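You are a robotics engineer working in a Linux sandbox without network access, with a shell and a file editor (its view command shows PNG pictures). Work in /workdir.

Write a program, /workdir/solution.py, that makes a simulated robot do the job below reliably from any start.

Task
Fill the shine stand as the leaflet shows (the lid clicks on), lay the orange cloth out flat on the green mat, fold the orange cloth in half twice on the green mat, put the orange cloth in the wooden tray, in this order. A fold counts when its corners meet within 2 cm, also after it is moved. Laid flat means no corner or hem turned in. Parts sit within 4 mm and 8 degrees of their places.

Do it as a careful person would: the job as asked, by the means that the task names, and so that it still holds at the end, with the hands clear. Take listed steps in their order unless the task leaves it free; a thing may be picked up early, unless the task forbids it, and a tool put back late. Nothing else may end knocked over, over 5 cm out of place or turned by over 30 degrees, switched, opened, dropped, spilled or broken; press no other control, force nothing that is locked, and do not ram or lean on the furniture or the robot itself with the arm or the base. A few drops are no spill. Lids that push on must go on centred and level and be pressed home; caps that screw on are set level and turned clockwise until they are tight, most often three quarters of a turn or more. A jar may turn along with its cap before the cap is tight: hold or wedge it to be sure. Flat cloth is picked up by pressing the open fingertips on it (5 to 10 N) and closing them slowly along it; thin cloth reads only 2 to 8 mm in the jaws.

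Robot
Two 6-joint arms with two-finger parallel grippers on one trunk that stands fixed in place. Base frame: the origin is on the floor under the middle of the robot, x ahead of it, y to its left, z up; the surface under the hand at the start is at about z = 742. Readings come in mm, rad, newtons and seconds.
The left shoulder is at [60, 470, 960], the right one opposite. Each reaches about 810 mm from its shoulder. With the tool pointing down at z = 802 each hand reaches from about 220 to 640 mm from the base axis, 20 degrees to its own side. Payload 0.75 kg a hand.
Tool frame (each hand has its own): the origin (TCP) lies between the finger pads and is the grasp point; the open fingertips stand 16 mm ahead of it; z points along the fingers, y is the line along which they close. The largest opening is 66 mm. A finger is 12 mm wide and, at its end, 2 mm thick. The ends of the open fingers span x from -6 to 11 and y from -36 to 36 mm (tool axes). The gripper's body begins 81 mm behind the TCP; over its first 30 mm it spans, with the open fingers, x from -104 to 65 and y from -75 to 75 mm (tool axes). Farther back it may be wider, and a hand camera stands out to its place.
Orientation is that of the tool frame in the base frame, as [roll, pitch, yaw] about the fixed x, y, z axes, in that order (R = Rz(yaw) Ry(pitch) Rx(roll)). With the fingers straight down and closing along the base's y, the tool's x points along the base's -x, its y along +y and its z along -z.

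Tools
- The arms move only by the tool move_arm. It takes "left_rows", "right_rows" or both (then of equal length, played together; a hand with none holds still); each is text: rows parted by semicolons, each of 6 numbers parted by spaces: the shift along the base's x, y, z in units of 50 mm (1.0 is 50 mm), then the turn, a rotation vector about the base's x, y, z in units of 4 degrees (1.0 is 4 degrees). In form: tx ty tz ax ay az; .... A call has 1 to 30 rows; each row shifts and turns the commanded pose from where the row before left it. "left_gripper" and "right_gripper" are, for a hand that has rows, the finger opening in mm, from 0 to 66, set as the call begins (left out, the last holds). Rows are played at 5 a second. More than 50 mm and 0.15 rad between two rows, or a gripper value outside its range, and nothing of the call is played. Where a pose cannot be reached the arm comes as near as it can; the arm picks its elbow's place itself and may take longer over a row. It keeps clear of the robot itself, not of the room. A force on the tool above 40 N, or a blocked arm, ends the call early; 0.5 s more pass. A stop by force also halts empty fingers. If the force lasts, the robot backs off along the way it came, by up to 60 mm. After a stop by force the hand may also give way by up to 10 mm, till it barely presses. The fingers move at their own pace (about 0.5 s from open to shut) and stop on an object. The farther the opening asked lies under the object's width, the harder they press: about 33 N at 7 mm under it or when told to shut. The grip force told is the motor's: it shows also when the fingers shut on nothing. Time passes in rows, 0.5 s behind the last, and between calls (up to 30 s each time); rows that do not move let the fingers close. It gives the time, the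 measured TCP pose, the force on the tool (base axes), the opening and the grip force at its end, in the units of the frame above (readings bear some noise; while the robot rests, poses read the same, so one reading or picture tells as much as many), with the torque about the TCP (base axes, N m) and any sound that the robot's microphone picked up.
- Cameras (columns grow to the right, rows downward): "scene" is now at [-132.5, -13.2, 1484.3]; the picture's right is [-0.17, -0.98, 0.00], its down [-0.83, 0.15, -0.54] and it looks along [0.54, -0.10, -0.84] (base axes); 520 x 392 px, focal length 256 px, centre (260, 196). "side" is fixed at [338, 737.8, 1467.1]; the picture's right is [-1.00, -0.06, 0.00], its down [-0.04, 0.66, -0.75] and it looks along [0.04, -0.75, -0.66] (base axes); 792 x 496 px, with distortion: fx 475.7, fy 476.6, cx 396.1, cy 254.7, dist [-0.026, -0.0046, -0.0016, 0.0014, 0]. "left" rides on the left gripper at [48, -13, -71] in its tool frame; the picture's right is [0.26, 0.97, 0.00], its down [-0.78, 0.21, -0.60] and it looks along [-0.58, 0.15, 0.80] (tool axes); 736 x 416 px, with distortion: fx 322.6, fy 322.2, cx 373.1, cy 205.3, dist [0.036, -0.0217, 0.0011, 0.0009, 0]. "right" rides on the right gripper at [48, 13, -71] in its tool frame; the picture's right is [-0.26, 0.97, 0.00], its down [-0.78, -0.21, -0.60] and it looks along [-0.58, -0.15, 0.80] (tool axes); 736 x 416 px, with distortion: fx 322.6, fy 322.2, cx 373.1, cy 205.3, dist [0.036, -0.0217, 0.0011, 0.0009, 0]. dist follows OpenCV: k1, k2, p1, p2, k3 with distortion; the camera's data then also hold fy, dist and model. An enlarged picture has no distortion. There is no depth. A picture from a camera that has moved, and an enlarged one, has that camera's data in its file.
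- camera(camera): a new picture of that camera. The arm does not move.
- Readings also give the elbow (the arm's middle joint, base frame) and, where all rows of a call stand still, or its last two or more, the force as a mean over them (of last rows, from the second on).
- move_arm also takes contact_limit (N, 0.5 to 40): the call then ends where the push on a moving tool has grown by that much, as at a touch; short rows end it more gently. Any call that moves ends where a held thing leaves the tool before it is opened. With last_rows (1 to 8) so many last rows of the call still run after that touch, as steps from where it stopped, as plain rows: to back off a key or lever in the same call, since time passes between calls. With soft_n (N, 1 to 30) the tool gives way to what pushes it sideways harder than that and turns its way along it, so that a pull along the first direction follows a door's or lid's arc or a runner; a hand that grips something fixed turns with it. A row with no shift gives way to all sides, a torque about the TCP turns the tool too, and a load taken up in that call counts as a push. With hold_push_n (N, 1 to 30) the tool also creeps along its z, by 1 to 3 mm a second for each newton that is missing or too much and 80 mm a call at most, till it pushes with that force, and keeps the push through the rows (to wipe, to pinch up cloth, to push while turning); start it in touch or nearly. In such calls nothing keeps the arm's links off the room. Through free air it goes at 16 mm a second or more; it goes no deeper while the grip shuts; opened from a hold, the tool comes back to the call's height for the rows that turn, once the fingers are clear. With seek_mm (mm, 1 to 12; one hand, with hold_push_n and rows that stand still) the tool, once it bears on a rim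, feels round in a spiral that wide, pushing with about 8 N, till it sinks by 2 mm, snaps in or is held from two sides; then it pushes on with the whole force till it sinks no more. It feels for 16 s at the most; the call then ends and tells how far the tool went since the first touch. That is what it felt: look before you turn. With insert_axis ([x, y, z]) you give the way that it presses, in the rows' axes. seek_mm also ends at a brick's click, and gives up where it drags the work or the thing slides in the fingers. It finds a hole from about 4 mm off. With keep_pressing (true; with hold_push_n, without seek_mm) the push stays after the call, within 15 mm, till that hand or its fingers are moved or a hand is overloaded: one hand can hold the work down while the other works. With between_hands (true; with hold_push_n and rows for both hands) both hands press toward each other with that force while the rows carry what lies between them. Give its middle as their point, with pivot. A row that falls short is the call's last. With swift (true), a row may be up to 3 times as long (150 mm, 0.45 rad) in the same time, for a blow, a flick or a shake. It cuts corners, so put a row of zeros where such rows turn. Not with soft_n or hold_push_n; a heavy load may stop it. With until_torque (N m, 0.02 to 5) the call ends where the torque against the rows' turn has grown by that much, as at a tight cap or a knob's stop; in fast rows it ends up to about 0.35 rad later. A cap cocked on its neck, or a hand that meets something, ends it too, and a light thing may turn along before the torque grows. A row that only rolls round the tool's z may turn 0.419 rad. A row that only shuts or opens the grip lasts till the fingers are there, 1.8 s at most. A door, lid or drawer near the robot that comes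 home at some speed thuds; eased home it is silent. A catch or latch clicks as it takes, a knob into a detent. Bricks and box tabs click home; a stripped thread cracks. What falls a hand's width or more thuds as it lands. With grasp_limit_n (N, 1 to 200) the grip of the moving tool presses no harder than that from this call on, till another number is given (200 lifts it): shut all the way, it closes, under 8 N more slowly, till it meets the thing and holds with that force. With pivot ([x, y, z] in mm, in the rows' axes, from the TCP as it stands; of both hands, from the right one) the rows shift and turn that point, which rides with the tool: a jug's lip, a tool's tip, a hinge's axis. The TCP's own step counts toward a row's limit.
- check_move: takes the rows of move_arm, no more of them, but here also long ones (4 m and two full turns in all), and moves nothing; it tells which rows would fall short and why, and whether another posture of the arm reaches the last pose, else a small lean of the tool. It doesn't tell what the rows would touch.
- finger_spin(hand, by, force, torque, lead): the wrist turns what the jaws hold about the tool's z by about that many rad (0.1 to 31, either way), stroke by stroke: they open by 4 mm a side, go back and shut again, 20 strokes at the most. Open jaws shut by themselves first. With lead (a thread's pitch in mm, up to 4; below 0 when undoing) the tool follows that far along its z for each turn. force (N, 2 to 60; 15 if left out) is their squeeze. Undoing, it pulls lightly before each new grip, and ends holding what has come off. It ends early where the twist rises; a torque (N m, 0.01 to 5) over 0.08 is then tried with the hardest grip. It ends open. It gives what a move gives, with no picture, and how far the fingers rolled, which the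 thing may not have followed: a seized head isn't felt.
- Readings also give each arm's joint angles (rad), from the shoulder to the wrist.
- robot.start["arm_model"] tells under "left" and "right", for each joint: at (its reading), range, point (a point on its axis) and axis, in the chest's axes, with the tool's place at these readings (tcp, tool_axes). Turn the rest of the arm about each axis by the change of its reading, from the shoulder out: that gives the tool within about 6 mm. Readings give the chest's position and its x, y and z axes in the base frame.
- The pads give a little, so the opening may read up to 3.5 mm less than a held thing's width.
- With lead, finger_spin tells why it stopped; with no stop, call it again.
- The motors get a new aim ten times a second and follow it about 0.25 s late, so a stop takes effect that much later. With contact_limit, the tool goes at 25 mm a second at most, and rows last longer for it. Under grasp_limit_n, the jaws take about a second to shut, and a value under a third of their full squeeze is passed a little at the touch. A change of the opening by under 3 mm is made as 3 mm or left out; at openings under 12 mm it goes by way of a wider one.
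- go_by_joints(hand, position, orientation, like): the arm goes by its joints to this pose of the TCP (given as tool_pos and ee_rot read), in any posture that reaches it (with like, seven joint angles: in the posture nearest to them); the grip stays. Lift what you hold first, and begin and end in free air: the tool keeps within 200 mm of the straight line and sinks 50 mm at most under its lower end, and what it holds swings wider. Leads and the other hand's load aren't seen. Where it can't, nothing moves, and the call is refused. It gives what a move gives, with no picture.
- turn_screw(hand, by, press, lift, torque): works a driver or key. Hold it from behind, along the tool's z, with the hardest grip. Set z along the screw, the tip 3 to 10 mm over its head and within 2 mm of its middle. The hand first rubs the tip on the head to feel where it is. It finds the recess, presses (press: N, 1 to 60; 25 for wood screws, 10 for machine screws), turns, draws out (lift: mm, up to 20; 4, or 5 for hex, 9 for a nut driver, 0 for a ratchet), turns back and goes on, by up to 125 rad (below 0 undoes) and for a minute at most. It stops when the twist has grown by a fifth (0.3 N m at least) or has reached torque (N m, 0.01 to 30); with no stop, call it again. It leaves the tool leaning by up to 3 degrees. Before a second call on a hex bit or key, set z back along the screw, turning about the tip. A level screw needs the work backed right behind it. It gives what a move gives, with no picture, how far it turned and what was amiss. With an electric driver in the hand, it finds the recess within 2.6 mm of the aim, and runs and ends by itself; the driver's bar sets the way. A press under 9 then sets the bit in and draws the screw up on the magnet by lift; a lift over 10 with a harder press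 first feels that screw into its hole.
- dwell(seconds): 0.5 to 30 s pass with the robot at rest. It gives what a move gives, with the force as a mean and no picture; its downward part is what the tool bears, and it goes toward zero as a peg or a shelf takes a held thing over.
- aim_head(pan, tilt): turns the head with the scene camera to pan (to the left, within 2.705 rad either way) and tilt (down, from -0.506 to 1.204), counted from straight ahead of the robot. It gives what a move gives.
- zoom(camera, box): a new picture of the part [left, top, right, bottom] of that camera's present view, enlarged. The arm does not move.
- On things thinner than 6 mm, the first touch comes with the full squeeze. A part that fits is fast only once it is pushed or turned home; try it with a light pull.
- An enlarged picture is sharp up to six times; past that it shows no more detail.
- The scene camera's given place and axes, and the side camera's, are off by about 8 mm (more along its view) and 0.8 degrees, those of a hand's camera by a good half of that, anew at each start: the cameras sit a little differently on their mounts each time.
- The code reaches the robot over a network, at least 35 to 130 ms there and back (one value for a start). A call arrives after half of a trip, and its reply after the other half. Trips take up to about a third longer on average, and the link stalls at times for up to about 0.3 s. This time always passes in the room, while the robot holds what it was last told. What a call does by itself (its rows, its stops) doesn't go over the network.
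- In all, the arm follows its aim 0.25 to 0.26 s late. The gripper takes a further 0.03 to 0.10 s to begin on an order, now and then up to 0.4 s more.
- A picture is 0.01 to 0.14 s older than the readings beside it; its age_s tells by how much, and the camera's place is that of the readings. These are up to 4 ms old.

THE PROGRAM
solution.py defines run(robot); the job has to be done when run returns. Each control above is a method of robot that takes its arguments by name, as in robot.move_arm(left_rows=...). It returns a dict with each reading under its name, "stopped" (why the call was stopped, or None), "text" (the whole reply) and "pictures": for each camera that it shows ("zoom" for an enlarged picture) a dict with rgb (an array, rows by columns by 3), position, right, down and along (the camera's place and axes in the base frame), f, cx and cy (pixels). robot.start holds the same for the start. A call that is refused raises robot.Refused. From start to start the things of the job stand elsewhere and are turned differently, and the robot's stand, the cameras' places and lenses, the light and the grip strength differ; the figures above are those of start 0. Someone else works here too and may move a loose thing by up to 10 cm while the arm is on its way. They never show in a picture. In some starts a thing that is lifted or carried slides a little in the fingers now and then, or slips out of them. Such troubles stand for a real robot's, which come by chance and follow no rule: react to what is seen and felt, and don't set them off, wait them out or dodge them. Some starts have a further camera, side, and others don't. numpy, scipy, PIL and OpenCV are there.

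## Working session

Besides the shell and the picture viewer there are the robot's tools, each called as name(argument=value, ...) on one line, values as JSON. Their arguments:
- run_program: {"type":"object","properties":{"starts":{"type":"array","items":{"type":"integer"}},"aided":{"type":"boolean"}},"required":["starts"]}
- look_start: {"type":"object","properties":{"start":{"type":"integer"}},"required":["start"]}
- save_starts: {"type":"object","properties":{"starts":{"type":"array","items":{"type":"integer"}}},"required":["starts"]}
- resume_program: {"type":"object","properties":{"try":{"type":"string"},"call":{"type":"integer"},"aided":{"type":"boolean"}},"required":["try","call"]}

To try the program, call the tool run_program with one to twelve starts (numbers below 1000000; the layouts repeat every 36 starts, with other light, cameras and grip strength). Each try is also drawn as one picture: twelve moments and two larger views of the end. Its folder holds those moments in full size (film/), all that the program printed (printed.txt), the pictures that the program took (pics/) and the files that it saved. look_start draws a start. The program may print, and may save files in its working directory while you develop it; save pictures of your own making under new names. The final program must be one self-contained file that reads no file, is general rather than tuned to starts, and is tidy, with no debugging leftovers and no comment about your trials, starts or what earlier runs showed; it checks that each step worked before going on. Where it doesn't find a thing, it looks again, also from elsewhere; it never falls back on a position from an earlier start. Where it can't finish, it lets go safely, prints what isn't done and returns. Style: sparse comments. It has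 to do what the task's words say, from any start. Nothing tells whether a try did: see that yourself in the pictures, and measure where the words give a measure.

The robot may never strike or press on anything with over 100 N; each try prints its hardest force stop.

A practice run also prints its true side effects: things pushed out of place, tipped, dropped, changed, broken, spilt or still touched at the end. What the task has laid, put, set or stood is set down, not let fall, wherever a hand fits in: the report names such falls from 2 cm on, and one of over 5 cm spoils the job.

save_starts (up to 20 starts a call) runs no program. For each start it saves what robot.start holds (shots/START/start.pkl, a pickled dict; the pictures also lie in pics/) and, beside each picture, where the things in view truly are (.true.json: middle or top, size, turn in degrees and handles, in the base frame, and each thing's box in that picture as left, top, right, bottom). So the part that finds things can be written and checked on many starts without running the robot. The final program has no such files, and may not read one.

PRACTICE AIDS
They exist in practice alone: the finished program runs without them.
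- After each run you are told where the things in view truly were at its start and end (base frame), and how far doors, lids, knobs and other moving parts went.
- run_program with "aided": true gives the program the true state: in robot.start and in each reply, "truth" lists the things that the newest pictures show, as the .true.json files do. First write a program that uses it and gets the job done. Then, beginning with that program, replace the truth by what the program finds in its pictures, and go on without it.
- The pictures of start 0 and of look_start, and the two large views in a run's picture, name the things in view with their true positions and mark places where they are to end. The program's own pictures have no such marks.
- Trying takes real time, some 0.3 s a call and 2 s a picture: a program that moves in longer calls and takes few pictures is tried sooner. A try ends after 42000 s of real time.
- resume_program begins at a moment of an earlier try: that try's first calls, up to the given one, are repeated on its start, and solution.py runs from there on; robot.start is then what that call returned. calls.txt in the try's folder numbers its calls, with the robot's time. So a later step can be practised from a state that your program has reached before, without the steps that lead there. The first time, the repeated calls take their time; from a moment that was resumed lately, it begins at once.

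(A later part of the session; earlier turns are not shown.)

```bash
cd /workdir && cat src/cloth.py
```

```text
from devlib import *
from calib import *
from clothvis import *
from things import *
from pair import *

# ---------------------------------------------------------------- handling the cloth

BITE, INSET = 36.0, 16.0  # how much cloth a pinch takes up, and how far from a corner it is made
HALF_FOLDED = np.array([148, 88, 0])  # half the sides of the cloth when it is folded once
HOLDING, TWO_LAYERS = 0.8, 2.05  # least jaw readings with cloth between the fingers
SCOOP = 42.0  # the least slope at which the hand clears the mat
SKEW = 20.0  # degrees by which the left hand points past a fold, to keep its body off the stand
END_INSET = 32.0  # how far from the cloth's end the left hand takes the first fold
P = {}  # DEV


class Mishap(Trouble):
    """Something that a new attempt may put right."""


class Miss(Mishap):
    """A mishap that leaves the cloth's folds as they were."""


def hem_frame(a, b):
    """The frame between two points, with a on its +y side."""
    return Pose(at_height((a + b) / 2, MAT_Z), rot_z(heading(a - b) - np.pi / 2))


def touching(arm, tip, yaw):
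    axes = arm.easy_tool(tip + FINGERTIP[2] * UP, yaw).R
    return Pose(tip - axes @ FINGERTIP + 6 * abs(axes[2, 0]) * UP, axes)


def scooping(frame, spot, roll=0.0, opening=0.0, slope=SCOOP, yaw=0.0):
    """The hand pointing along the frame's y and down, with its lower fingertip at spot."""
    roll, slope, yaw = np.radians([roll, slope, yaw])
    axes = frame.R @ rot_z(yaw) @ rot([-np.pi / 2 - slope, 0, 0]) @ rot_z(np.pi + roll)
    return Pose(frame.apply(spot) - axes @ (FINGERTIP - [0, np.sign(axes[2, 1]) * opening / 2, 0]), axes)


class Hem:
    """An edge of the cloth between the two hands; the x of its frames points into the cloth."""

    def __init__(self, rig, span):
        self.rig, self.span = rig, span
        self.loose = 0.0  # how much more than usual of the cloth hangs past the fingers

    def at(self, frame, x, z, roll=0.0, wider=0.0):
        half = (self.span + wider) / 2
        return hands_at(self.rig.arms, frame, [[x, half, z], [x, -half, z]], np.radians(roll))

    def go(self, *stations, **options):
        go(self.rig, *stations, **options)

    def carry(self, frame, *places, **options):
        carry(self.rig, *(self.at(frame, *place) for place in places), **options)

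    def release(self, frame):
        self.carry(frame, (28, 16.5, 35), step=8)
        self.go(self.at(frame, 28, 16.5, 35), grip=44)
        self.go({arm: arm.aim.shifted(-35 * arm.aim.R[:, 2]) for arm in self.rig.arms}, step=12)
        self.leave(frame, 40)

    def leave(self, frame, x):
        self.go(self.at(frame, x, 70), self.at(frame, x, 150, wider=40), step=25)
        self.rig.park()


def go(rig, *stations, **options):
    for arm, pose in (place for station in stations for place in station.items()):
        if clearance(pose, rig.obstacles, hand_points(40)) < -3:
            raise Mishap("something is in the way of the %s hand" % arm.side)
        if not arm.reaches(pose, 1):
            raise Mishap("the %s hand does not reach that far" % arm.side)
    if not rig.move({arm: [station[arm] for station in stations] for arm in stations[0]}, **options):
        raise Mishap("a move was cut short")


def carry(rig, *stations, **options):
    go(rig, *stations, **options)
    if min(arm.opening for arm in stations[0]) < HOLDING:
        raise Mishap("the cloth slipped out of the fingers")


def raised(station, height):
    return {arm: arm.eased(pose.shifted(height * UP), 9) for arm, pose in station.items()}


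def drag(rig, stations, force):
    """Draws the pressing fingertips along and takes them clear; how far the cloth got is for the eyes to tell."""
    with suppress(Mishap):
        go(rig, *stations, push=-force * UP, rest=1)
    end = {arm: arm.aim for arm in stations[0]}
    go(rig, raised(end, 20), raised(end, 120), step=20)
    rig.park()


def let_go(rig):
    """Lowers any cloth that is held, opens the hands and takes them clear."""
    holding = [arm for arm in rig.arms if HOLDING < arm.opening < 13]
    if holding:
        room = min(arm.aim.apply(hand_points(40))[:, 2].min() for arm in holding) - MAT_Z
        rig.move({arm: [arm.eased(arm.aim.shifted(min(26 - room, 0) * UP))] for arm in holding}, step=15)
        rig.move({arm: [arm.aim] for arm in holding}, grip=40)
    for arm in rig.arms:
        if arm.aim.p[2] < MAT_Z + 160:
            back = arm.aim.shifted(-40 * arm.aim.R[:, 2])
            rig.move({arm: [arm.eased(back), arm.eased(back.shifted(100 * UP))]}, step=15)
    rig.park()


class Folding:
    def __init__(self, rig, mat):
        self.rig, self.mat = rig, mat
        self.left, self.right = rig.arms
        # Where the cloth lies for its second fold: within reach of both hands.
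        self.crosswise = Pose([max(524, mat.p[0] - 60), mat.p[1] + 10 + 0.15 * (mat.p[0] - 495), MAT_Z])
        self.tray = None
        self.round, self.leeway = 0, 0.0  # the leeway is for small flaws that outlast turning the cloth over
        self.overhang = 0.0  # of the first fold's upper right corner, which hides the lower one

    def see(self, point=None, radius=330, height=2):
        return see_cloth(self.rig, self.mat, point, radius, height)

    def press(self, shape, station, force):
        """Sets the fingertips on the cloth, unless it has been moved."""
        rig = self.rig
        go(rig, raised(station, 16))
        rig.settle(raised(station, 14), 1.5, 3)
        if shape and not shape.still_in(rig.head_view(shape.centre, 260), self.mat):
            raise Miss("the cloth was moved")
        go(rig, station, step=5, free=False)
        go(rig, station, rows=2, push=-force * UP)

    def pinch(self, shape, station):
        self.press(shape, station, 7)
        go(self.rig, station, rows=2, push=-7 * UP, grip=0, grasp_limit_n=200)
        st(self.rig, 'shut', *station)  # DEV
        try:
            carry(self.rig, raised(station, 33), step=15)
        except Mishap:
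            raise Miss("the pinch missed")
        finally: st(self.rig, 'lift', *station)  # DEV

    def scoop(self, arm, fold, slope, depth, back=0):
        """Slips a finger under the pinned cloth's fold and grips its faces; the fold's y points into the cloth."""
        rig = self.rig

        def at(x, y, z):
            return {arm: scooping(fold, [x, y, z], 180 * (arm is self.left), 26, slope, SKEW * (arm is self.left))}

        go(rig, at(0, -10, 12), grip=26)
        rig.settle(at(0, -10, 9), 1.5, 2)
        go(rig, at(0, -7, 1.5), rows=2, free=False)
        self.dev(arm.side[0] + '0', fold, arm)  # DEV
        # Moving to and fro, the finger slides under the fold instead of pushing it along.
        strokes = [*zip((12, -12) * 4 + (0,), np.linspace(-4, depth, 9)), (0, depth), (0, depth - back)]
        go(rig, *(at(x, y, 1.5 + max(y, 0) / 20) for x, y in strokes), step=12, rest=1, free=False)
        self.dev(arm.side[0] + '1', fold, arm); snap(rig, 'h' + arm.side[0], fold.p, 90)  # DEV
        go(rig, {arm: arm.aim}, rows=2, grip=0, grasp_limit_n=200, free=False)
        self.dev(arm.side[0] + '2', fold, arm); snap(rig, 'g' + arm.side[0], fold.p, 90); st(rig, 'shut', arm)  # DEV
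        if arm.opening < HOLDING:
            raise Miss("the fold was not caught")

    def attempt(self, step, shape):
        for _ in range(3):
            try:
                return step(shape)
            except Miss as miss:
                print("Trying again:", miss)
                log('SAY', step.__name__, miss)  # DEV
                let_go(self.rig)
                shape = self.see()
        return step(shape)

    def take_corners(self, shape):
        """Pinches the two corners of the nearest short hem."""
        corners = [corner for corner in shape.corners if corner.angle < 2.2 and corner.bluntness < 8]
        pairs = [(a, b) for a in corners for b in corners if 230 < (b.index - a.index) % len(shape.edge) < 335
                 and norm(a.p - b.p) > 170 and unit(a.p - b.p)[1] > 0.35]
        if not pairs:
            raise Miss("no two corners of the cloth are in sight")
        pair = min(pairs, key=lambda pair: pair[0].p[0] + pair[1].p[0] - pair[0].p[1] + pair[1].p[1])
        grips = {}
        for arm, corner, side in zip(self.rig.arms, pair, (1, -1)):
            frame = Pose(corner.p, rot_z(corner.inward + side * np.pi / 4))
            twist = wrap(frame.yaw) + side * np.pi / 2 - arm.outward(corner.p)
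            grips[arm] = max((hand_at(arm, frame @ Pose([BITE / 2 - 2, -side * INSET, 0], rot_z(turn)), 1.5 * UP, side)
                              for turn in np.clip(twist + np.arange(5) * 0.15, -2.9, 2.9) - twist),
                             key=lambda grip: min(clearance(grip, self.rig.obstacles, hand_points(40)), 12))
        go(self.rig, raised(grips, 110), grip=BITE + 4)
        self.pinch(shape, grips)
        return hem_frame(pair[0].p, pair[1].p), Hem(self.rig, CLOTH_WIDTH - 2 * INSET - 4)

    def over_hem(self, shape, x, opening):
        """Brings the hands over the near corners, x from the hem; returns the hem's frame and the hem."""
        left, right = (corner.p for corner in shape.extremes()[:2])
        frame, hem = hem_frame(left, right), Hem(self.rig, norm(left - right) - 2 * INSET)
        hem.go(hem.at(frame, x, 150, wider=60), hem.at(frame, x, 70, wider=10), grip=opening)
        return frame, hem

    def take_hem(self, shape):
        """Pinches two corners; of a cloth that has been folded the upper ones, with all fingers on that layer."""
        if not (self.round and shape.is_doubled()):
            return self.take_corners(shape)
        if np.diff(shape.box()[1]) < 0:
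            shape = self.turn_back(shape)
        frame, hem = self.over_hem(shape, 29, BITE + 4)
        frame, hem.span = frame @ Pose([0, -4, 0]), hem.span - 8
        self.pinch(shape, hem.at(frame, 29, 3))
        if max(arm.opening for arm in self.rig.arms) > 3.1:
            raise Miss("both layers came up")
        hem.loose = 12.0
        return frame, hem

    def spread(self, shape):
        """Lifts the cloth by two corners and lays it down from the far end."""
        mat = self.mat
        _, hem = self.take_hem(shape)
        # The farther the mat is from the left shoulder, the more the cloth is turned and shifted toward that.
        shoulder = self.left.shoulder + self.left.calibration[12:]
        remote, utmost = np.clip((norm((mat.p - shoulder)[:2]) - [720, 800]) / [70, 15], 0, 1)
        frame = mat @ Pose([max(-217 + 17 * remote - 4 * utmost, 250 - mat.p[0]), -8, 0], rot_z(0.13 * remote))
        start = frame @ Pose([0, 12 - 8 * remote + 12 * utmost, 0])
        aside = start.local(shoulder) - [0, hem.span / 2, 0]
        far = min(425 - 10 * remote, mat.p[0] + 205 - frame.p[0], aside[0] + np.sqrt(790 ** 2 - aside[1] ** 2))
        outermost = Pose([far, hem.span / 2, 0])
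        start = start @ outermost.turned(0.07 * utmost) @ outermost.inverse()
        log('far', far)  # DEV
        hem.carry(start, (170, 200), (230, 350), (far, 346), step=30, rest=7)
        hem.go(hem.at(start, far, 329), hem.at(start, min(far - 60, 340), 282), hem.at(frame, 100, 70), step=25)
        hem.carry(frame, (62 + hem.loose, 40, 35), step=18)
        hem.release(frame @ Pose([10 + hem.loose, 0, 0]))
        return self.see()

    def smooth(self, shape):
        """Stretches the creases out of the near corners by opening the fingers on them."""
        frame, hem = self.over_hem(shape, 21, 31)
        self.press(shape, hem.at(frame, 21, 1.5), 6)
        hem.go(hem.at(frame, 18, 1.5), rows=2, push=-6 * UP, grip=42)
        hem.leave(frame, 18)
        return self.see()

    def flatten(self, shape):
        for _ in range(2):
            if shape.area > 0.92 * CLOTH_WIDTH * CLOTH_LENGTH:
                shape = self.smooth(shape)
                if shape.is_flat(self.leeway):
                    return shape
        raise Mishap("the cloth does not lie flat")

    def lay_free_hem(self, frame, hem):
        """Lifts the cloth and lays its hanging half down in front; returns where that hem lies."""
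        hem.span -= 5
        hem.carry(frame, (110, 170), (130, 300), (120, 352), step=30)
        place = Pose([max(360, self.mat.p[0] - 140), min(-60, self.mat.p[1] + 40), MAT_Z], self.mat.R)
        hang, half = CLOTH_LENGTH - BITE, CLOTH_LENGTH / 2
        hem.carry(place, (-85, hang + 40), step=30, rest=5)
        # The hanging hem is brushed along the mat, so that it cannot tuck under.
        hem.carry(place, (-85, hang + 24), (33, hang - 25), (half + 8, hang - half + 12), step=25, rest=2)
        return place

    def turn_over(self, shape):
        """Opens the cloth out so that its other hem comes to lie in front."""
        frame, hem = self.take_hem(shape)
        place = self.lay_free_hem(Pose(frame.p, self.mat.R), hem)
        hem.carry(place, (130, 90), (92, 22), step=18)
        hem.go(hem.at(place, 92, 22), grip=44)
        hem.leave(place, 92)
        return self.see()

    def fold_once(self, shape):
        """Lifts the near hem, lays the far one down in front, and brings the near one back onto it."""
        if not shape.is_flat(self.leeway):
            shape = self.flatten(shape)
        frame, hem = self.over_hem(shape, BITE / 2 - 2, BITE + 4)
        self.pinch(shape, hem.at(frame, BITE / 2 - 2, 1.5))
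        if min(arm.opening for arm in self.rig.arms) < TWO_LAYERS - 0.1:
            raise Miss("only the very hem was caught")
        place = self.lay_free_hem(frame, hem)
        laid = self.see(place.p, 200)
        ends = [laid.corner_toward(place, (-1, side)).p for side in (1, -1)]
        note(self, 'lay1', laid, place, ends)  # DEV
        slant = shape.slant()
        frame = hem_frame(*ends) @ (Pose([-2.3, -9.7, 0], rot_z(0.034)) if slant > 0 else Pose([-4, 1, 0]))
        hem.carry(frame, (120, 108), (79, 76, 17), (50, 44, 35), step=18)
        hem.release(frame)
        shape = self.see(place.apply([60, 0, 0]), 210, 4)
        gaps = np.subtract([corner.p for corner in shape.extremes()[:2]], ends) @ frame.R
        log('gaps', slant, I(gaps[:, :2]))  # DEV
        self.overhang = np.clip(2.5 - gaps[1, 0], -2.5, 14)
        if max(norm(gaps).max() - 24, -16 - gaps[int(slant > 0), 0]) > self.leeway or not shape.is_folded_once():
            note(self, 'bad1', shape, self.mat)  # DEV
            raise Mishap("the corners of the first fold do not meet")
        return shape

    def swing(self, shape, start, goal):
        """Slides the folded cloth from pose to pose under two fingertips; its hems are on their -y side."""
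        rig = self.rig
        # Far from its shoulder, the left wrist would straighten out.
        nearer = np.interp(norm((self.crosswise.p - self.left.shoulder)[:2]), [775, 805], [7, 29])

        def on(part):
            frame = start.moved(part * start.twist_to(goal))
            reach, (x, y, _) = np.abs(frame.R) @ HALF_FOLDED, frame.p
            if part:
                frame = Pose([max(x, 295 + reach[0]), min(y, self.mat.p[1] + 222 - reach[1]), MAT_Z], frame.R)
< truncated lines 310-315 >
... [on(part) for part in np.linspace(0, 1, 25)[1:]], 6)
        turned = self.see(goal.p, 230, 3)
        box, sides = turned.box()
        if sides.argmax() != np.abs(goal.R[:, 0]).argmax() or abs(box.yaw) > 0.25:
            raise Mishap("the cloth did not turn")
        return turned

    def turn(self, shape):
        """Turns the folded cloth till its hems lie to the right."""
        left, right = (corner.p for corner in shape.extremes()[:2])
        return self.swing(shape, Pose(left, rot_z(heading(right - left))) @ Pose(HALF_FOLDED), self.crosswise)

    def turn_back(self, shape):
        goal = Pose([self.mat.p[0] - 70, min(-60, self.mat.p[1] + 50), MAT_Z], rot_z(-np.pi / 2))
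        return self.swing(shape, shape.box()[0], goal)

    def dev(self, name, frame, arm=None):  # DEV
        arm = arm or self.right; view = hand_view(self.rig, arm); cv2.imwrite('v_%s.png' % name, view.rgb[..., ::-1]); keep(name, view, frame, true_corners(self), arm.pose)  # DEV
        log('TR', name, I(frame.local(true_corners(self))), 'tip', I(frame.local(arm.pose.apply(FINGERTIP))), 'lag', I(arm.aim.twist_to(arm.pose)[:3]), 'F', I(arm.force), [round(a.opening, 1) for a in self.rig.arms])  # DEV

    def pinching(self, frame, spot, tilt, roll=0.0):
        skew, roll, tilt = np.radians([SKEW, roll, tilt])
        return hand_at(self.left, frame @ Pose(spot, rot_z(skew)), np.zeros(3), 0, roll, tilt)

    def take_end(self, shape):
        """Lifts the near end by its fold, slips a finger under it and follows the edge to the corners."""
        rig, left, right = self.rig, self.left, self.right
        spine, near, far, _ = (corner.p for corner in shape.extremes())
        laid = Pose(near, rot_z(heading(far - near)))
        x = laid.local(spine)[0] + END_INSET
        fold = Pose(shape.edge_at(laid, x), laid.R @ rot_z(np.pi))
        span = laid.local(fold.p)[1] - 19
        pin = {right: scooping(laid, [x, span - 40, 3], slope=44)}
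        if not rig.jump_near(right, scooping(laid, [x, 60, 90], slope=38), True):
            raise Miss("the wrist did not turn")
        go(rig, {left: self.pinching(laid, [x, span, 120], 25), **raised(pin, 50)}, grip={left: 26, right: 0})
        self.press(shape, pin, 8)
        self.scoop(left, fold, np.interp(norm((fold.p - left.shoulder)[:2]), [660, 700], [56, 50]), 21, 9)
        span += 7
        carry(rig, {left: self.pinching(laid, [x, span - 16, 24], 40)}, step=8)
        self.dev('t0', laid)  # DEV
        go(rig, raised(pin, 15), {right: scooping(laid, [x, 55, 33], slope=44)}, step=12)
        top = laid.apply([x, span - 12, 52])
        carry(rig, {left: self.pinching(laid, laid.local(top), 42, 6)}, step=5)
        corner = Pose(self.see(near + [0, 50, 0], 130).corner_toward(laid, (-1, -1)).p, laid.R)
        x, y, _ = corner.local(top)
        snap(rig, 'up', near + [0, 50, 0], 130); log('TR up', I(corner.local(true_corners(self))), 'span', round(y), I(laid.local(corner.p)))  # DEV
        return (corner, y + 24, *self.trace(corner, x, y + 24))

    def trace(self, corner, held_x, span):
        """Follows the lifted edge to its corners and grips them; returns how far they stand out of the grip."""
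        rig, left, right = self.rig, self.left, self.right
        x, y = 0.7 * (held_x - END_INSET), span - 44

        def tracing(x, y, z, yaw=-66, slope=38, roll=50):
            return scooping(corner, [x, y, z], roll, 66, slope, yaw)

        go(rig, {right: tracing(-14, 10, 40, -45, 34, 5)}, {right: tracing(x - 20, y - 16, 22)}, grip=66, step=15)
        rig.settle({right: tracing(x - 16, y, 8)}, 2, 2)
        go(rig, {right: tracing(x + 32, y - 6, 8)}, step=8)
        self.dev('t1', corner); snap(rig, 'in', corner.p + [0, 70, 0], 130)  # DEV
        last = (28, 29, 6)
        go(rig, {left: self.pinching(corner, [held_x, span - 14, 44], 30, -5),
                 right: tracing(38, 34, 7, -55, 36, 0)}, step=5)
        self.dev('t2', corner)  # DEV
        go(rig, {left: self.pinching(corner, [held_x, span - 10, 34], 24, -12),
                 right: tracing(*last, 0, 40, 0)}, rows=12)
        self.dev('t3', corner)  # DEV
        go(rig, {right: scooping(corner, last, 0, 34, 40)}, rows=2, grip=0, grasp_limit_n=200)
        if right.opening < HOLDING:
            raise Miss("the corners were not caught")
        held = self.see(corner.p, 110, 21)
        ray = held.view.pose.p - at_height(held.corner_toward(corner, (-1, -1)).p, MAT_Z + 21)
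        eye, ray = right.pose.local(held.view.pose.p), ray @ right.pose.R
        aside, _, deep = (eye - ray * eye[1] / ray[1] - FINGERTIP) * [1, 1, -1]
        true = (right.pose.local(true_corners(self))[[0, 3]] - FINGERTIP) * [1, 1, -1]  # DEV
        log('TR held', I([aside, deep]), I(true), round(right.opening, 1)); note(self, 'held', held, corner)  # DEV
        if right.opening < TWO_LAYERS or aside + deep > 75 or deep < 4:
            raise Mishap("the corners did not come up together")
        return min(aside, 5 + 0.72 * aside), min(deep, 38)

    def fold_again(self, shape):
        """Turns the near half over onto the far one, like a page."""
        rig, left, right = self.rig, self.left, self.right
        if norm(shape.centre - self.crosswise.p) > 30:
            shape = self.swing(shape, shape.box()[0], self.crosswise)
        corner, span, aside, deep = self.take_end(shape)

        def both(frame, x, z, roll, spine=None):
            edge = rot_y(np.radians(roll))[:, 0]
            ahead = np.clip(frame.local(spine.p)[0] - 26, -30, 35) if spine else 0
            spot = 9 * edge + [x + ahead, span - deep - 10 * edge[0] ** 2, z]
            # The left wrist cannot roll as far as the right one.
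            slope = np.interp(roll, [0, 30, 55, 90, 126, 144, 162, 172], [62, 41, 28, 20, 37, 53, 65, 70])
            angles = 180 - min(roll, 45 + roll / 2), 0, slope, 180 + SKEW * (roll == 0)
            return {left: left.unwound(left.eased(scooping(frame, spot, *angles), 13)),
                    right: scooping(frame, [x, 0, z], roll, 0, SCOOP - 31 * edge[2] ** 2)}

        # The right wrist can roll right over only once it is bent forward again.
        lifted = both(corner @ Pose([0, 24, 0]), 20, 50, 0)
        lifted[right] = lifted[right].shifted(10 * corner.R[:, 1])
        carry(rig, {**lifted, right: right.straightened(lifted[right], -0.2)}, rows=12, free=False)
        if not rig.jump(right, right.straightened(lifted[right], 0.2)):
            raise Mishap("the wrist did not turn")
        snap(rig, 'sw1', corner.p + [0, 70, 0], 130); st(rig, 'sw1'); log('TR sw1', I(corner.local(true_corners(self))))  # DEV
        carry(rig, lifted, rows=12, free=False)
        start = Pose([max(self.mat.p[0] - 260, 264), corner.p[1] + 20, MAT_Z], corner.R)
        carry(rig, both(start, 55, 80, 30), both(start, 0, 105, 55), step=12, rest=1)
        laid = self.see(start.apply([170, 60, 0]), 170, 3)
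        goal, spine = (Pose(far_corner(laid.edge, corner, side), corner.R) for side in (-1, 1))
        note(self, 'apex', laid, goal); g0, s0 = goal, spine  # DEV
        offset, radius = Pose([-15 - 0.4 * aside, 18.5 + 0.3 * deep + 0.6 * self.overhang, 0]), 150 - aside
        arc = [(-radius * (1 + 0.96 * np.cos(angle)), 0.88 * radius * np.sin(angle) + 8, np.degrees(angle))
               for angle in np.linspace(0.4, 0.9, 6) * np.pi]
        carry(rig, *(both(goal @ offset, *point, spine) for point in arc), step=15, rest=2)
        # The lower half is drawn along a little.
        goal = corner_under_hand(rig, right, self.mat, goal @ Pose([-19, -6, 0]))
        spine = corner_under_hand(rig, left, self.mat, spine @ Pose([4, -4, 0]))
        log('TR drift', I(g0.local(goal.p)[:2]), I(g0.local([s0.p, spine.p])[:, :2])); snap(rig, 'lowh', goal.apply([-60, 70, 0]), 150); log('TR low', I(goal.local(true_corners(self)))); self.place = goal  # DEV
        place = goal @ offset
        carry(rig, both(place, -3, 20, 172, spine), step=8)
        go(rig, {left: left.aim}, grip=22)
        way_out = -24 * left.aim.R[:, 2], [-20, 14, 110]
        go(rig, *({left: left.unwound(left.aim.shifted(shift))} for shift in way_out), step=12)
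        rig.park(left)
        rig.settle({right: scooping(place, [0, 0, 14], 175)}, 1.0, 3)
        self.dev('set', goal)  # DEV
        go(rig, {right: scooping(place, [0, 0, 14], 175, 14)}, grip=14)
        go(rig, {right: scooping(place, [0, -deep - 16, 16], 175, 14)}, step=6)
        self.dev('out', goal)  # DEV
        go(rig, {right: right.aim.shifted(110 * UP)})
        rig.park()
        shape = self.see(goal.apply([-75, 85, 0]), 170, 6)
        log('is_folded2', I(shape.box()[1]), round(shape.area / shape.box()[1].prod(), 2), int(shape.creases(25)), int(shape.creases(35)), I(goal.local(shape.extremes()[2].p)))  # DEV
        if not shape.is_folded_twice():
            note(self, 'bad2', shape, self.mat)  # DEV
            raise Trouble("the corners of the second fold do not meet")
        return shape

    def pat(self, shape):
        """Presses the four corners down onto each other."""
        frame = Pose(shape.extremes()[2].p, shape.box()[0].R @ rot_z(0.75 * np.pi))
        station = {self.right: hand_at(self.right, frame, [30, 0, 5], -1)}
        go(self.rig, raised(station, 110), raised(station, 26), grip=34)
        self.press(shape, station, 8)
        go(self.rig, raised(station, 20), raised(station, 110), step=15)
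        self.rig.park()
        return self.see(shape.centre, 170, 6)

    def fold(self):
        """Lays the cloth flat and folds it twice, starting afresh where a step goes wrong."""
        steps = [self.spread, self.flatten, self.fold_once, self.turn, self.fold_again, self.pat]
        step = None
        for round_ in range(5):
            if round_ < P.get('round', 0): continue  # DEV
            self.round, self.leeway = round_, 6.0 * (round_ >= 2)
            try:
                shape = self.see()
                if step in steps[-2:] and shape.is_folded_twice():
                    return
                # Turned over twice, the cloth has had each hem hanging free, and lies on the same face again.
                for step in [self.turn_over] * 2 * (round_ in (2, 4)) + steps:
                    if P.get('fail') == step.__name__: P['fail'] = None; raise Mishap('forced')  # DEV
                    shape = self.attempt(step, shape)
                    report(self, step.__name__, shape)  # DEV
                return
            except Mishap as mishap:
                print("Laying the cloth out again:", mishap)
                log('SAY', step.__name__, mishap)  # DEV
                let_go(self.rig)
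        raise Trouble("the cloth could not be folded neatly")

    def find_tray(self):
        """Where the tray stands now; its frame is turned least from the base's axes."""
        middle = self.mat.apply([0, -350, 0])
        for view, radius in zip(outlooks(self.rig, middle, 260), (260, 420, 420)):
            fits = [TRAY.refine([view], self.tray)] if self.tray else []
            pose, support = max(fits + [TRAY.search(view, middle, (radius, radius))], key=lambda fit: fit[1])
            log('tray', round(support, 2), pose and self.mat.local(pose.p))  # DEV
            if support > TRAY.enough:
                self.tray = pose
                return Pose(at_height(pose.p, MAT_Z), rot_z(wrap(pose.yaw, np.pi / 2)))
        raise Mishap("the wooden tray was not found")

    def slide(self, shape, start, goal):
        """Slides the folded cloth from pose to pose under the open fingers."""
        rig, right = self.rig, self.right

        def on(part):
            return {right: hand_at(right, start.moved(part * start.twist_to(goal)), [-10, 0, 5], -1)}

        go(rig, raised(on(0), 120), grip=60)
        self.press(shape, on(0), 7)
        drag(rig, [on(part) for part in np.linspace(0, 1, 21)[1:]], 7)

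    def face_tray(self, shape):
        """Turns the folded cloth till its last fold faces the tray."""
        tray = self.find_tray()
        x = np.clip(tray.p[0], 410, max(460, self.mat.p[0] - 90))
        goal = Pose([x, min(-45, self.mat.p[1] + 120), MAT_Z], self.mat.R @ rot_z(np.pi / 2))
        box, sides = shape.box()
        self.slide(shape, box.turned(np.pi / 2 * (sides[0] > sides[1])), goal)
        turned = self.see(goal.p, 170, 6)
        box, sides = turned.box()
        if sides[0] < sides[1] or not -0.55 < box.yaw < 0.35:
            raise Miss("the cloth did not turn")
        return turned

    def stow(self, shape):
        """Pins the folded cloth, slips a finger under its last fold, and draws it into the tray by that."""
        rig, left, right = self.rig, self.left, self.right
        tray, box = self.find_tray(), shape.box()[0]
        spine = Pose(shape.edge_at(box.turned(np.pi), 0), box.R)

        def at(frame, y, z, slope, opening=0.0):
            return {right: scooping(frame, [0, y, z], 0, opening, slope)}

        pin = {left: touching(left, spine.apply([0, 64, 6]), left.outward(spine.p) + 1.2)}
        go(rig, {**raised(pin, 110), **at(spine, -30, 110, 50, 26)}, grip={left: 0, right: 26})
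        self.press(shape, pin, 8)
        self.scoop(right, spine, 38, 19)
        go(rig, raised(pin, 20), raised(pin, 120), step=20)
        rig.park(left)
        carry(rig, at(spine, 10, 30, 45), at(tray, 160, 50, 55), step=12)
        tray = self.find_tray()
        carry(rig, at(tray, 80, 50, 60), at(tray, 0, 36, 68), step=12)
        snap(rig, 'h2', tray.apply([0, 80, 0]), 150); log('TR tow', spread(true_corners(self), 2), I(tray.local(true_corners(self))))  # DEV
        carry(rig, at(tray, -42, 20, 74), at(tray, -50, 9, 75), step=8)
        go(rig, at(tray, -62, 9, 75, 22), grip=22)
        go(rig, at(tray, -74, 32, 82, 22), at(tray, -60, 130, 90), step=15)
        rig.park()
        return tray

    def put_away(self):
        for _ in range(3):
            try:
                shape = self.attempt(self.face_tray, self.see(None, 280, 6))
                report(self, 'face', shape)  # DEV
                tray = self.attempt(self.stow, shape)
            except Mishap as mishap:
                print("Trying again:", mishap)
                log('SAY stow', mishap)  # DEV
                let_go(self.rig)
                continue
            for _ in range(3):
                stowed = see_cloth_in_tray(self.rig, tray, shape)
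                if stowed is None or box_distance(tray.local(stowed.centre), TRAY.half, 0) > -45:
                    break
                report(self, 'stow', stowed); log('in tray', round(box_distance(tray.local(stowed.edge), TRAY.half, 0).max()), I(stowed.box()[1]))  # DEV
                if box_distance(tray.local(stowed.edge), TRAY.half, 0).max() < -2:
                    return
                self.slide(None, *(Pose(p + 6 * UP, tray.R @ rot_z(np.pi / 2)) for p in (stowed.centre, tray.p)))
        raise Trouble("the cloth does not lie in the tray")
```

```bash
cd /workdir && cat src/main.py; cat dev/full.py; cat dev/full_cloth.py; cat dev/ac1.py
```

```text
from fill import *
from cloth import *

# ---------------------------------------------------------------- the job

def get_ready(rig):
    """Finds the mat and calibrates the cameras and the hands on it."""
    for arm in rig.arms:
        rig.jump(arm, arm.home)
    mat = find_mat(rig)
    calibrate_hands(rig, mat)
    rig.park()
    return recentre(rig, mat)


def run(robot):
    robot = Proxy(robot)  # DEV
    rig = Rig(robot)
    to_do = ["fill the shine stand", "lay the cloth flat and fold it twice", "put the cloth in the tray"]
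    try:
        mat = get_ready(rig)
        TM.append(np.array(robot.truth['green mat']['top'])); side_init(rig)  # DEV
        filling = Filling(rig, mat)
        filling.fill()
        to_do.pop(0)
        rig.obstacles = filling.solids()[1:]
        folding = Folding(rig, mat)
        folding.fold()
        to_do.pop(0)
        folding.put_away()
        print("The job is done.")
        log('DONE')  # DEV
    except (Trouble, robot.Refused) as trouble:
        print("Stopped: %s. Not done: %s." % (trouble, "; ".join(to_do)))
        log('TROUBLE', trouble)  # DEV
        let_go(rig)
import sys; sys.path.insert(0,'/workdir/src')
import main
V={}
def run(robot):
    main.P.update(V.get(main.start_no(),{})); main.run(robot)
import sys; sys.path.insert(0,'/workdir/src')
from cloth import *
V={}
def run(robot):
    P.update(V.get(start_no(),{}))
    try:
        rig,mat=begin(robot); virtual_stand(mat); rig.obstacles=VS; f=Folding(rig,mat); f.fold(); f.put_away(); log('DONE')
    except Trouble as e: log('TROUBLE',e); let_go(rig)
    away(rig)
"which pair is the widest in the tray, and the offsets of the three other corners from the lowest"
from ab3 import *
import itertools
rows=[]
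for d,redo,S in load(sys.argv[1:]):
    if not {'fold2','fold1'}<=set(S): continue
    c=S['tray']; D={(i,j):np.linalg.norm(c[i]-c[j]) for i,j in itertools.combinations(range(4),2)}; k=max(D,key=D.get)
    f=S['fold2']
    rows.append((D[k],'%-14s %s F1'%(d.split('/')[-1],M.get(int(d.split('start')[-1])%36,'?').ljust(8))+'%4d'*4%tuple(off(S['fold1'])[:4])+' | f2'+''.join('%4d%4d,'%tuple((f[i]-f[1])[:2]) for i in(2,3,0))+' | tray'+''.join('%4d%4d%3d,'%tuple(c[i]-c[1]) for i in(2,3,0))+' %d%d %.0f %s'%(*k,D[k],redo),np.r_[off(S['fold1'])[:4],(f-f[1])[[2,3,0],:2].ravel(),(c-c[1])[[2,3,0]].ravel()]))
rows.sort(key=lambda r:-r[0])
for r in rows[:int(__import__('os').environ.get('N',22))]: print(r[1])
X=np.array([r[2] for r in rows]); print(len(rows),'mean %.1f'%np.mean([r[0] for r in rows])); np.set_printoptions(precision=1,suppress=True,linewidth=200); print(X.mean(0)); print(X.std(0))
```

```bash
cd /workdir && cat dev/lint.py; awk 'length>120' /tmp/sol_new.py | head; cd dev; export OMP_NUM_THREADS=1; N=90 python3 ac1.py 094 095 096 100 101 102 103 104; cat ab3.py
```

```text
"unused names, long lines"
import ast,re,sys
p=(sys.argv[1:] or ['/workdir/solution.py'])[0]; s=open(p).read(); t=ast.parse(s)
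for i,l in enumerate(s.split('\n'),1):
    if len(l)>120: print('long',i,len(l),l.strip()[:70])
    if re.search(r'DEV|truth|\blog\(|imwrite|open\(',l) and 'np.log' not in l: print('dev?',i,l.strip()[:80])
loads={n.id for n in ast.walk(t) if isinstance(n,ast.Name) and isinstance(n.ctx,ast.Load)}|{n.attr for n in ast.walk(t) if isinstance(n,ast.Attribute) and isinstance(n.ctx,ast.Load)}
for n in ast.walk(t):
    if isinstance(n,(ast.FunctionDef,ast.ClassDef)) and n.name not in loads and not n.name.startswith('__') and n.name!='run': print('unused def',n.name)
    if isinstance(n,ast.Attribute) and isinstance(n.ctx,ast.Store) and n.attr not in loads: print('unused attr',n.attr)
    if isinstance(n,ast.FunctionDef):
        L={m.id for m in ast.walk(n) if isinstance(m,ast.Name) and isinstance(m.ctx,ast.Load)}
        for v in {m.id for m in ast.walk(n) if isinstance(m,ast.Name) and isinstance(m.ctx,ast.Store)}|{a.arg for a in n.args.args}:
            if v not in L and v not in('_','self'): print('unused var',n.name,v)
for n in t.body:
    if isinstance(n,ast.Assign):
        for m in ast.walk(n.targets[0]):
            if isinstance(m,ast.Name) and m.id not in loads: print('unused const',m.id)
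import builtins
stores={n.id for n in ast.walk(t) if isinstance(n,ast.Name) and isinstance(n.ctx,ast.Store)}|{n.name for n in ast.walk(t) if isinstance(n,(ast.FunctionDef,ast.ClassDef,ast.ExceptHandler))}|{n.arg for n in ast.walk(t) if isinstance(n,ast.arg)}|{a.asname or a.name for a in ast.walk(t) if isinstance(a,ast.alias)}|set(dir(builtins))
print('undefined',{n.id for n in ast.walk(t) if isinstance(n,ast.Name)}-stores, 'lines',s.count('\n'))
094_start363   495,-100 F1   8  -3   3   8 | f2  -2  -4,   2  16,   3  -4, | tray -13  -5  0,  -9  13  8, -17 -18  0, 03 33 
094_start368   495,-200 F1   5   9  12   4 | f2   6   1, -29  -8,  -5  -7, | tray   1  -2  1, -25 -19  3,  -3 -15  3, 13 32 TT
101_start356   ?        F1   8   0   4   9 | f2   3 -10,  -7 -13,  -5 -20, | tray  -1  -8  0,  -8 -15  2,  -5 -25  3, 01 26 
102_start493   ?        F1   3 -15   4  -8 | f2  -4 -18,  -8 -12,  -4 -12, | tray  -4 -19  0,  -9 -16  3,  -8 -22  6, 01 24 
095_start260   495,-200 F1   8  -3   5   4 | f2   5  -7,   6   2,  12  -5, | tray  -1  -6  0,  13   7  1,   5 -12  8, 03 22 
100_start140   ?        F1   3  -5   3   7 | f2  -1 -11,  -4   1,  -3  -8, | tray  -2 -12  0,  -2  -4  3,  -4 -20  2, 01 20 
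103_start529   ?        F1   6  -7   8  -5 | f2   1 -14, -10 -10,  -4 -10, | tray  -3 -13  0,  -9 -13  5,  -6 -18  7, 01 20 
095_start300   545,-200 F1   3  -9   5   9 | f2   1 -10,   1   6,   2  -4, | tray   0  -7  0,   3  10  6,   2  -4 10, 23 18 
100_start32    ?        F1   8  -5   6   5 | f2   4 -12, -12  -7,  -1  -9, | tray  -2  -9  0, -14 -10  4,   4  -7  5, 03 18 
100_start212   ?        F1  10 -10  -1  23 | f2   5 -16,   8   1,   9 -14, | tray  -5   1  2,  -7  16  5,   2   3  1, 13 18 TT
102_start536   ?        F1   8  -6   2   6 | f2   3 -14,  -4  -8,   7 -12, | tray  -3 -13  0, -12 -13  4,   2 -17  0, 13 18 
101_start248   ?        F1   4 -16   5   9 | f2  -1 -19,  -2 -13,   6  -5, | tray   0 -18  0,   0 -15  8,   2 -12  8, 12 18 
096_start1     445,-100 F1   7  -1   6   5 | f2   5  -5,   2   6,   2  -5, | tray  -1  -6  1,  -1   4  6,  -4 -13  7, 03 17 
104_start745   ?        F1   9   3   9   6 | f2   7  -1,   0   7,  13  -3, | tray  -1  -1  1,  -9   3  6,   3  -8  1, 03 17 
101_start284   ?        F1   6  -1   4   6 | f2   2  -6,  -8   4,  -1  -9, | tray  -4  -5  0,  11   3  0,   7 -11  5, 23 17 
100_start192   545,-200 F1  10  -3   6   2 | f2   9  -7,  -3  -6,   9  -9, | tray  -1  -6  1,  -2  -7  3,   2 -16  5, 01 17 
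103_start464   ?        F1   6  -6   4   8 | f2   2 -10,   7   9,   9  -3, | tray  -2  -7  0,   9   5  3,   7  -8  8, 23 17 
094_start268   545,-150 F1   5   5   4   7 | f2   5   1,  -4  12,  -2  -2, | tray   0  -2  1,  -4  10  5,  -2  -6  7, 03 16 
095_start43    445,-150 F1  10   4   8   8 | f2   8  -4,   2   9,   6  -4, | tray  -1  -2  1,  -1  12  6,  -1  -4  8, 03 16 
100_start68    ?        F1   8  -5   7   3 | f2   2 -13, -11  -8,   1  -6, | tray  -2 -11  0,  -7 -10  6,   0 -14  8, 01 16 
096_start15    495,-150 F1   8   6   7   5 | f2   8   0,   0  11,  10   2, | tray   0  -2  1,   1  11  5,   6  -4  8, 03 16 
100_start120   545,-200 F1   9   5   7   6 | f2   8  -4,   5  10,  12  -3, | tray  -2  -4  0,   2  11  4,   6  -4  6, 23 16 
094_start330   495,-100 F1   8   6   7   6 | f2   9   0,  -9   8,   0  -4, | tray   1  -3  1, -13   2  6,  -3 -10  9, 03 16 
104_start723   495,-100 F1  11   8   9   2 | f2  10   1,  -7   4,   4  -4, | tray   1   0  2, -10   0  4,   2 -10  4, 03 16 
096_start17    495,-100 F1   8   4   7   4 | f2   8   1,  -2  10,   7   1, | tray  -1  -3  0,  -2   8  4,   9  -2  7, 03 15 
104_start788   ?        F1  10   3   8   7 | f2  10  -2,  -4   2,  12  -3, | tray  -2  -2  1, -10  -3  3,   4  -8  2, 03 15 
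102_start732   545,-200 F1   8  -2   6   3 | f2   5  -7,   3  -4,   7 -12, | tray  -2  -4  0,   5  -1  3,   7 -12  5, 01 15 
094_start407   495,-100 F1  10   2   6   5 | f2   9  -3,   3  10,  10  -1, | tray  -1  -3  1,  -1  10  6,   2  -4  9, 03 15 
095_start41    545,-150 F1   7  -3   6   6 | f2   5  -8,  -4   3,  -2  -7, | tray   0  -6  0,  -3   7  6,  -1  -5  8, 23 15 
102_start660   545,-200 F1   8  -4   6   4 | f2   5  -7,  -5  -7,   2 -11, | tray  -1  -6  1,   0  -6  2,   1 -14  4, 01 15 
094_start254   495,-100 F1   8   3   6   5 | f2   9   0,   0   7,   6  -1, | tray  -2  -2  1,  -1   8  5,   2  -6  7, 03 14 
094_start361   445,-100 F1   6  -1   3   5 | f2   5  -6,   0   5,   2  -5, | tray  -1  -5  1,  -1   8  5,   2  -6  7, 03 14 
094_start371   495,-100 F1  10   4   7   7 | f2   6  -5,   0   8,   7  -3, | tray  -2  -4  0,  -3   9  5,  -1  -5  8, 03 14 
095_start48    545,-200 F1  10   3   9   0 | f2   9  -6,  -3   0,  11   1, | tray  -3  -6  1,  -4  -2  3,  -1 -13  6, 01 14 
101_start516   545,-200 F1   7  -2   4   5 | f2   5  -7,  -3  -1,   9  -5, | tray  -4  -5  1,  -4  -2  3,  -1 -13  6, 01 14 
104_start768   545,-200 F1   9   4   7   6 | f2   7   1,  -2   7,  10  -1, | tray  -3  -3  1,  -1   5  3,   5  -8  4, 03 14 
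094_start401   545,-150 F1   7  -4   4   8 | f2   2  -9,  -3   3,   1  -9, | tray  -2  -6  0,  -1   4  5,   2 -10  5, 03 14 
102_start512   495,-200 F1   5   3   6   7 | f2   4  -7,  -5  -2,   6  -7, | tray  -1  -6  1,  -2  -3  3,   6 -12  5, 01 14 
101_start480   545,-200 F1   9   4   7   6 | f2   6  -2,   2   9,   7   4, | tray  -2  -4  0,   1   9  5,   5  -4  6, 23 14 
102_start500   ?        F1  11  -3   8   3 | f2   8  -8,   1  -1,   9  -5, | tray   1  -7  1,  -1   1  3,   4 -12  6, 03 14 
096_start2     495,-100 F1   9   5   8   6 | f2   9   1,  -3   8,  12   3, | tray  -1  -3  1,  -6   5  4,   5  -4  4, 03 14 
104_start725   545,-150 F1   7   4   5  10 | f2   8   0,  -2   8,   7   2, | tray  -2  -2  1,  -8   5  3,   2  -5  4, 03 14 
102_start476   495,-200 F1   6  -5   3   8 | f2   2 -10,   0   0,   2  -7, | tray  -4  -9  0,  -3   0  4,  -1 -13  5, 01 14 
101_start588   545,-200 F1   3   8   9   4 | f2   4   3,  -2  12,   6   6, | tray  -2   1  2,   0  11  5,   6   0 11, 03 14 TT
100_start12    545,-200 F1   7  -3   5   7 | f2   4  -6,  -1   5,   6  -4, | tray  -1  -5  1,   1   8  5,   6  -4  9, 23 14 
102_start457   ?        F1   6  -2   5   8 | f2   6  -4,   2   6,   8   0, | tray  -1  -2  1,   2   8  4,   4  -5  8, 03 14 
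096_start3     495,-100 F1   8   5  10  -4 | f2   7   1,  -3   4,  12   3, | tray   0  -6  1,  -5  -3  5,   8  -7  4, 03 14 TT
103_start696   545,-200 F1   8  -2   5   9 | f2   6  -7,   2   3,   6  -6, | tray  -3  -6  1,  -2   3  3,   2 -10  4, 03 14 
104_start721   445,-100 F1  11  13  10   6 | f2  10   0,   1  11,  10   2, | tray   0   0  2,   0  10  4,  11   2  5, 03 14 
095_start264   545,-200 F1   7  -3   4   7 | f2   4  -7,   3   4,   7  -5, | tray  -3  -5  0,   1   7  5,   5  -4  8, 23 14 
104_start752   ?        F1   8   1  10   3 | f2   7  -3,  -3   2,   8  -3, | tray  -2  -5  0,  -3   0  6,   1 -10  9, 01 13 
095_start44    495,-200 F1   8  -6   3   6 | f2   3 -11,   2   1,   3  -7, | tray  -1  -9  0,   2   3  5,   3  -7 10, 23 13 
100_start84    545,-200 F1   8   4   8   5 | f2   7  -5,  -2  -1,   9  -5, | tray   0  -3  1,  -2  -2  3,   4 -12  4, 01 13 
096_start0     495,-100 F1   9  -8  10   4 | f2   7 -11,  -5  -2,   8  -4, | tray   1 -11  0,  -7  -4  5,   3  -9  9, 01 13 
095_start372   545,-200 F1   8  -2   5   7 | f2   3  -9, -12   5,  -5  -9, | tray  -3  -7  0,   1   2  6,   8  -7  7, 02 13 
094_start288   495,-100 F1  10  -3   7   5 | f2   7  -8,   2   1,   8  -8, | tray  -2  -5  0,   1   6  6,   5  -6  9, 03 13 
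101_start392   ?        F1   8  -1   5   7 | f2   6  -6,   0   3,   4  -2, | tray   0  -3  1,   2   7  4,   6  -5  7, 03 13 
102_start488   ?        F1   7   2   7   7 | f2   8   0,  -1  10,   5   2, | tray   0  -3  1,   0   8  5,   6  -3  8, 03 13 
095_start336   545,-200 F1   8   0   5   5 | f2   5  -6,   2   4,   4  -6, | tray  -1  -4  1,   0   4  3,   4  -8  4, 03 13 
103_start493   ?        F1   5   0   5   6 | f2   5  -4,  -5  -3,   3  -8, | tray  -2  -3  1,  -2  -1  4,   1 -11  6, 01 13 
096_start10    495,-100 F1   8   0   6   5 | f2   7  -6,  -2   2,   6  -7, | tray   0  -5  1,  -3   2  4,   0 -10  6, 03 13 
104_start720   495,-100 F1  13   3   8   5 | f2  10  -5,  -1  -2,   9  -7, | tray   0  -4  1,  -4  -1  3,   3 -11  5, 01 12 
096_start11    495,-100 F1   8  -3   4   6 | f2   5  -8,   1   1,   2  -8, | tray  -3  -7  0,  -2   2  6,  -2 -10  7, 01 12 
095_start152   495,-200 F1   8   3   6   5 | f2   7  -3,  -1   1,  13  -2, | tray  -2  -2  1,  -5   0  3,   2 -10  4, 03 12 
101_start320   ?        F1   8  -3   4   8 | f2   5  -7,   7   5,  11   0, | tray  -1  -4  0,   1   7  5,   5  -2  7, 23 12 
104_start733   545,-150 F1  10   7   7   6 | f2   8   0,  -2   4,  11   1, | tray  -2  -1  1,  -7   2  3,   3  -5  4, 03 12 
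095_start296   495,-200 F1   6  -2   6   5 | f2   2  -7,  -2   7,   3   0, | tray  -1  -4  0,  -1   7  5,   2  -3 10, 23 12 
095_start332   495,-200 F1  10  -2   7   5 | f2   7  -6,   3   4,   5  -5, | tray   1  -5  1,   2   6  4,   6  -5  7, 03 12 
094_start225   495,-100 F1  10   4   9   5 | f2  10  -4,   2   3,  10  -4, | tray   0  -5  1,   0   4  5,   4  -7  7, 03 12 
104_start735   495,-150 F1  10   4   7   1 | f2   9  -3,  -1   2,   7  -5, | tray  -1  -1  1,  -4   2  3,   0  -9  5, 03 12 
094_start267   495,-150 F1   8   6   5   8 | f2   6   1,  -5   4,   5   0, | tray  -1  -3  1,  -1   1  4,   2 -10  6, 01 12 
101_start552   545,-200 F1   7  -3   6   8 | f2   3  -9,  -1   0,   3  -5, | tray  -1  -7  0,   1   3  6,   1  -7  9, 23 12 
096_start14    445,-100 F1   9  -3   6   2 | f2   7  -6,   4   2,  12  -3, | tray  -2  -6  0,   2   3  4,   4  -8  7, 03 12 
101_start428   ?        F1   8  -2   6   5 | f2   6  -5,   0   4,   7  -3, | tray  -2  -3  0,   1   7  5,   5  -2  8, 23 12 
104_start781   ?        F1   8   6  10   5 | f2   8  -1,  -2   1,   7  -4, | tray   1   0  2,  -2   0  3,   3 -10  5, 01 12 
096_start6     495,-100 F1  11   6  10  -1 | f2   9  -3,  -1   3,   6  -3, | tray   1  -3  1,   0   3  4,   5  -7  6, 03 11 
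100_start104   ?        F1   9  -1   9   7 | f2   7  -5,  -1   5,   6  -3, | tray  -3  -4  0,  -2   6  4,   4  -3  6, 03 11 
101_start624   545,-200 F1   5  -6   3   8 | f2   3  -8,  -1   0,   0  -6, | tray  -2  -6  0,   0   1  5,   1  -9  6, 01 11 
104_start728   495,-200 F1  10   6   9   6 | f2   9  -2,  -6   1,   5  -5, | tray   0  -4  1,  -6  -2  3,   1 -10  4, 01 11 
096_start4     495,-100 F1   6   3   5   4 | f2   4  -5,  -1   3,   6   0, | tray   0  -4  1,   0   5  6,   4  -4  9, 01 11 
102_start464   ?        F1   7   4   6   6 | f2   6   0,   2   8,   9   3, | tray  -1  -2  1,   1   7  5,   6  -2  7, 03 10 
096_start9     495,-100 F1   8   4   8   6 | f2   9   0,  -1   4,  13   3, | tray  -1  -3  1,  -1   3  4,   4  -6  5, 03 10 
102_start452   ?        F1  11   6  10   3 | f2  10  -4,  -3   1,  12   0, | tray  -1  -2  1,  -2   1  3,   5  -5  4, 03 9 
83 mean 14.8
[ 7.9  0.1  6.3  5.4  5.7 -5.4 -1.7  2.6  5.7 -4.1 -1.4 -4.9  0.6 -2.3  2.2  4.3  2.4 -8.3  6.1]
[2.  5.2 2.3 3.5 3.  4.6 5.  5.8 4.6 4.4 1.9 3.6 0.6 5.2 7.  1.4 4.  5.1 2.3]
"per start: all layer offsets after the first fold and in the tray"
import glob,re,sys,numpy as np
M={**{k:'495,-100' for k in(0,2,3,4,6,9,10,11,17)},1:'445,-100',14:'445,-100',7:'445,-150',15:'495,-150',8:'495,-200',5:'545,-150',13:'545,-150',16:'545,-150',12:'545,-200'}
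def load(runs):
  for d in sum([sorted(glob.glob('/workdir/runs/%s_*'%r)) for r in runs],[]):
    S={}; redo=''
    for l in open(d+'/log.txt'):
        w=l.split(); m=re.search(r'\[\[.*?\]\]',l); c=m and np.array(eval(m.group(0)))
        if l.startswith('NOTE turn_over'): redo+='T'
        if c is None or len(c)!=4 or w[0] not in('NOTE','TR'): continue
        k=w[1]
        if k=='fold1': c=np.c_[-c[:,1],c[:,0],c[:,2]]
        elif k in('face','r0','r1','r2','tow','tray'): c=np.c_[c[:,1],-c[:,0],c[:,2]]
        S[k]=c
    if 'tray' in S: yield d,redo,S
off=lambda c:np.r_[(c[2]-c[1])[:2],(c[3]-c[0])[:2],((c[0]+c[3]-c[1]-c[2])/2)[:2]]
sp=lambda c:np.linalg.norm(c[:,None]-c,axis=-1).max()
if __name__=='__main__':
  print(' '*24+' F1 Rx  Ry  Lx  Ly | tray Rx  Ry  Lx  Ly  dx  dy | z | end')
  for d,redo,S in load(sys.argv[1:]):
    print('%s %-13s %2s'%(M.get(int(d.split('start')[-1])%36),d.split('/')[-1],redo),'%3d '*4%tuple(off(S['fold1'])[:4]),'|    ','%3d '*6%tuple(off(S['tray'])),'|','%2d '*4%tuple(S['tray'][:,2]),'| %.0f'%sp(S['tray']))
```

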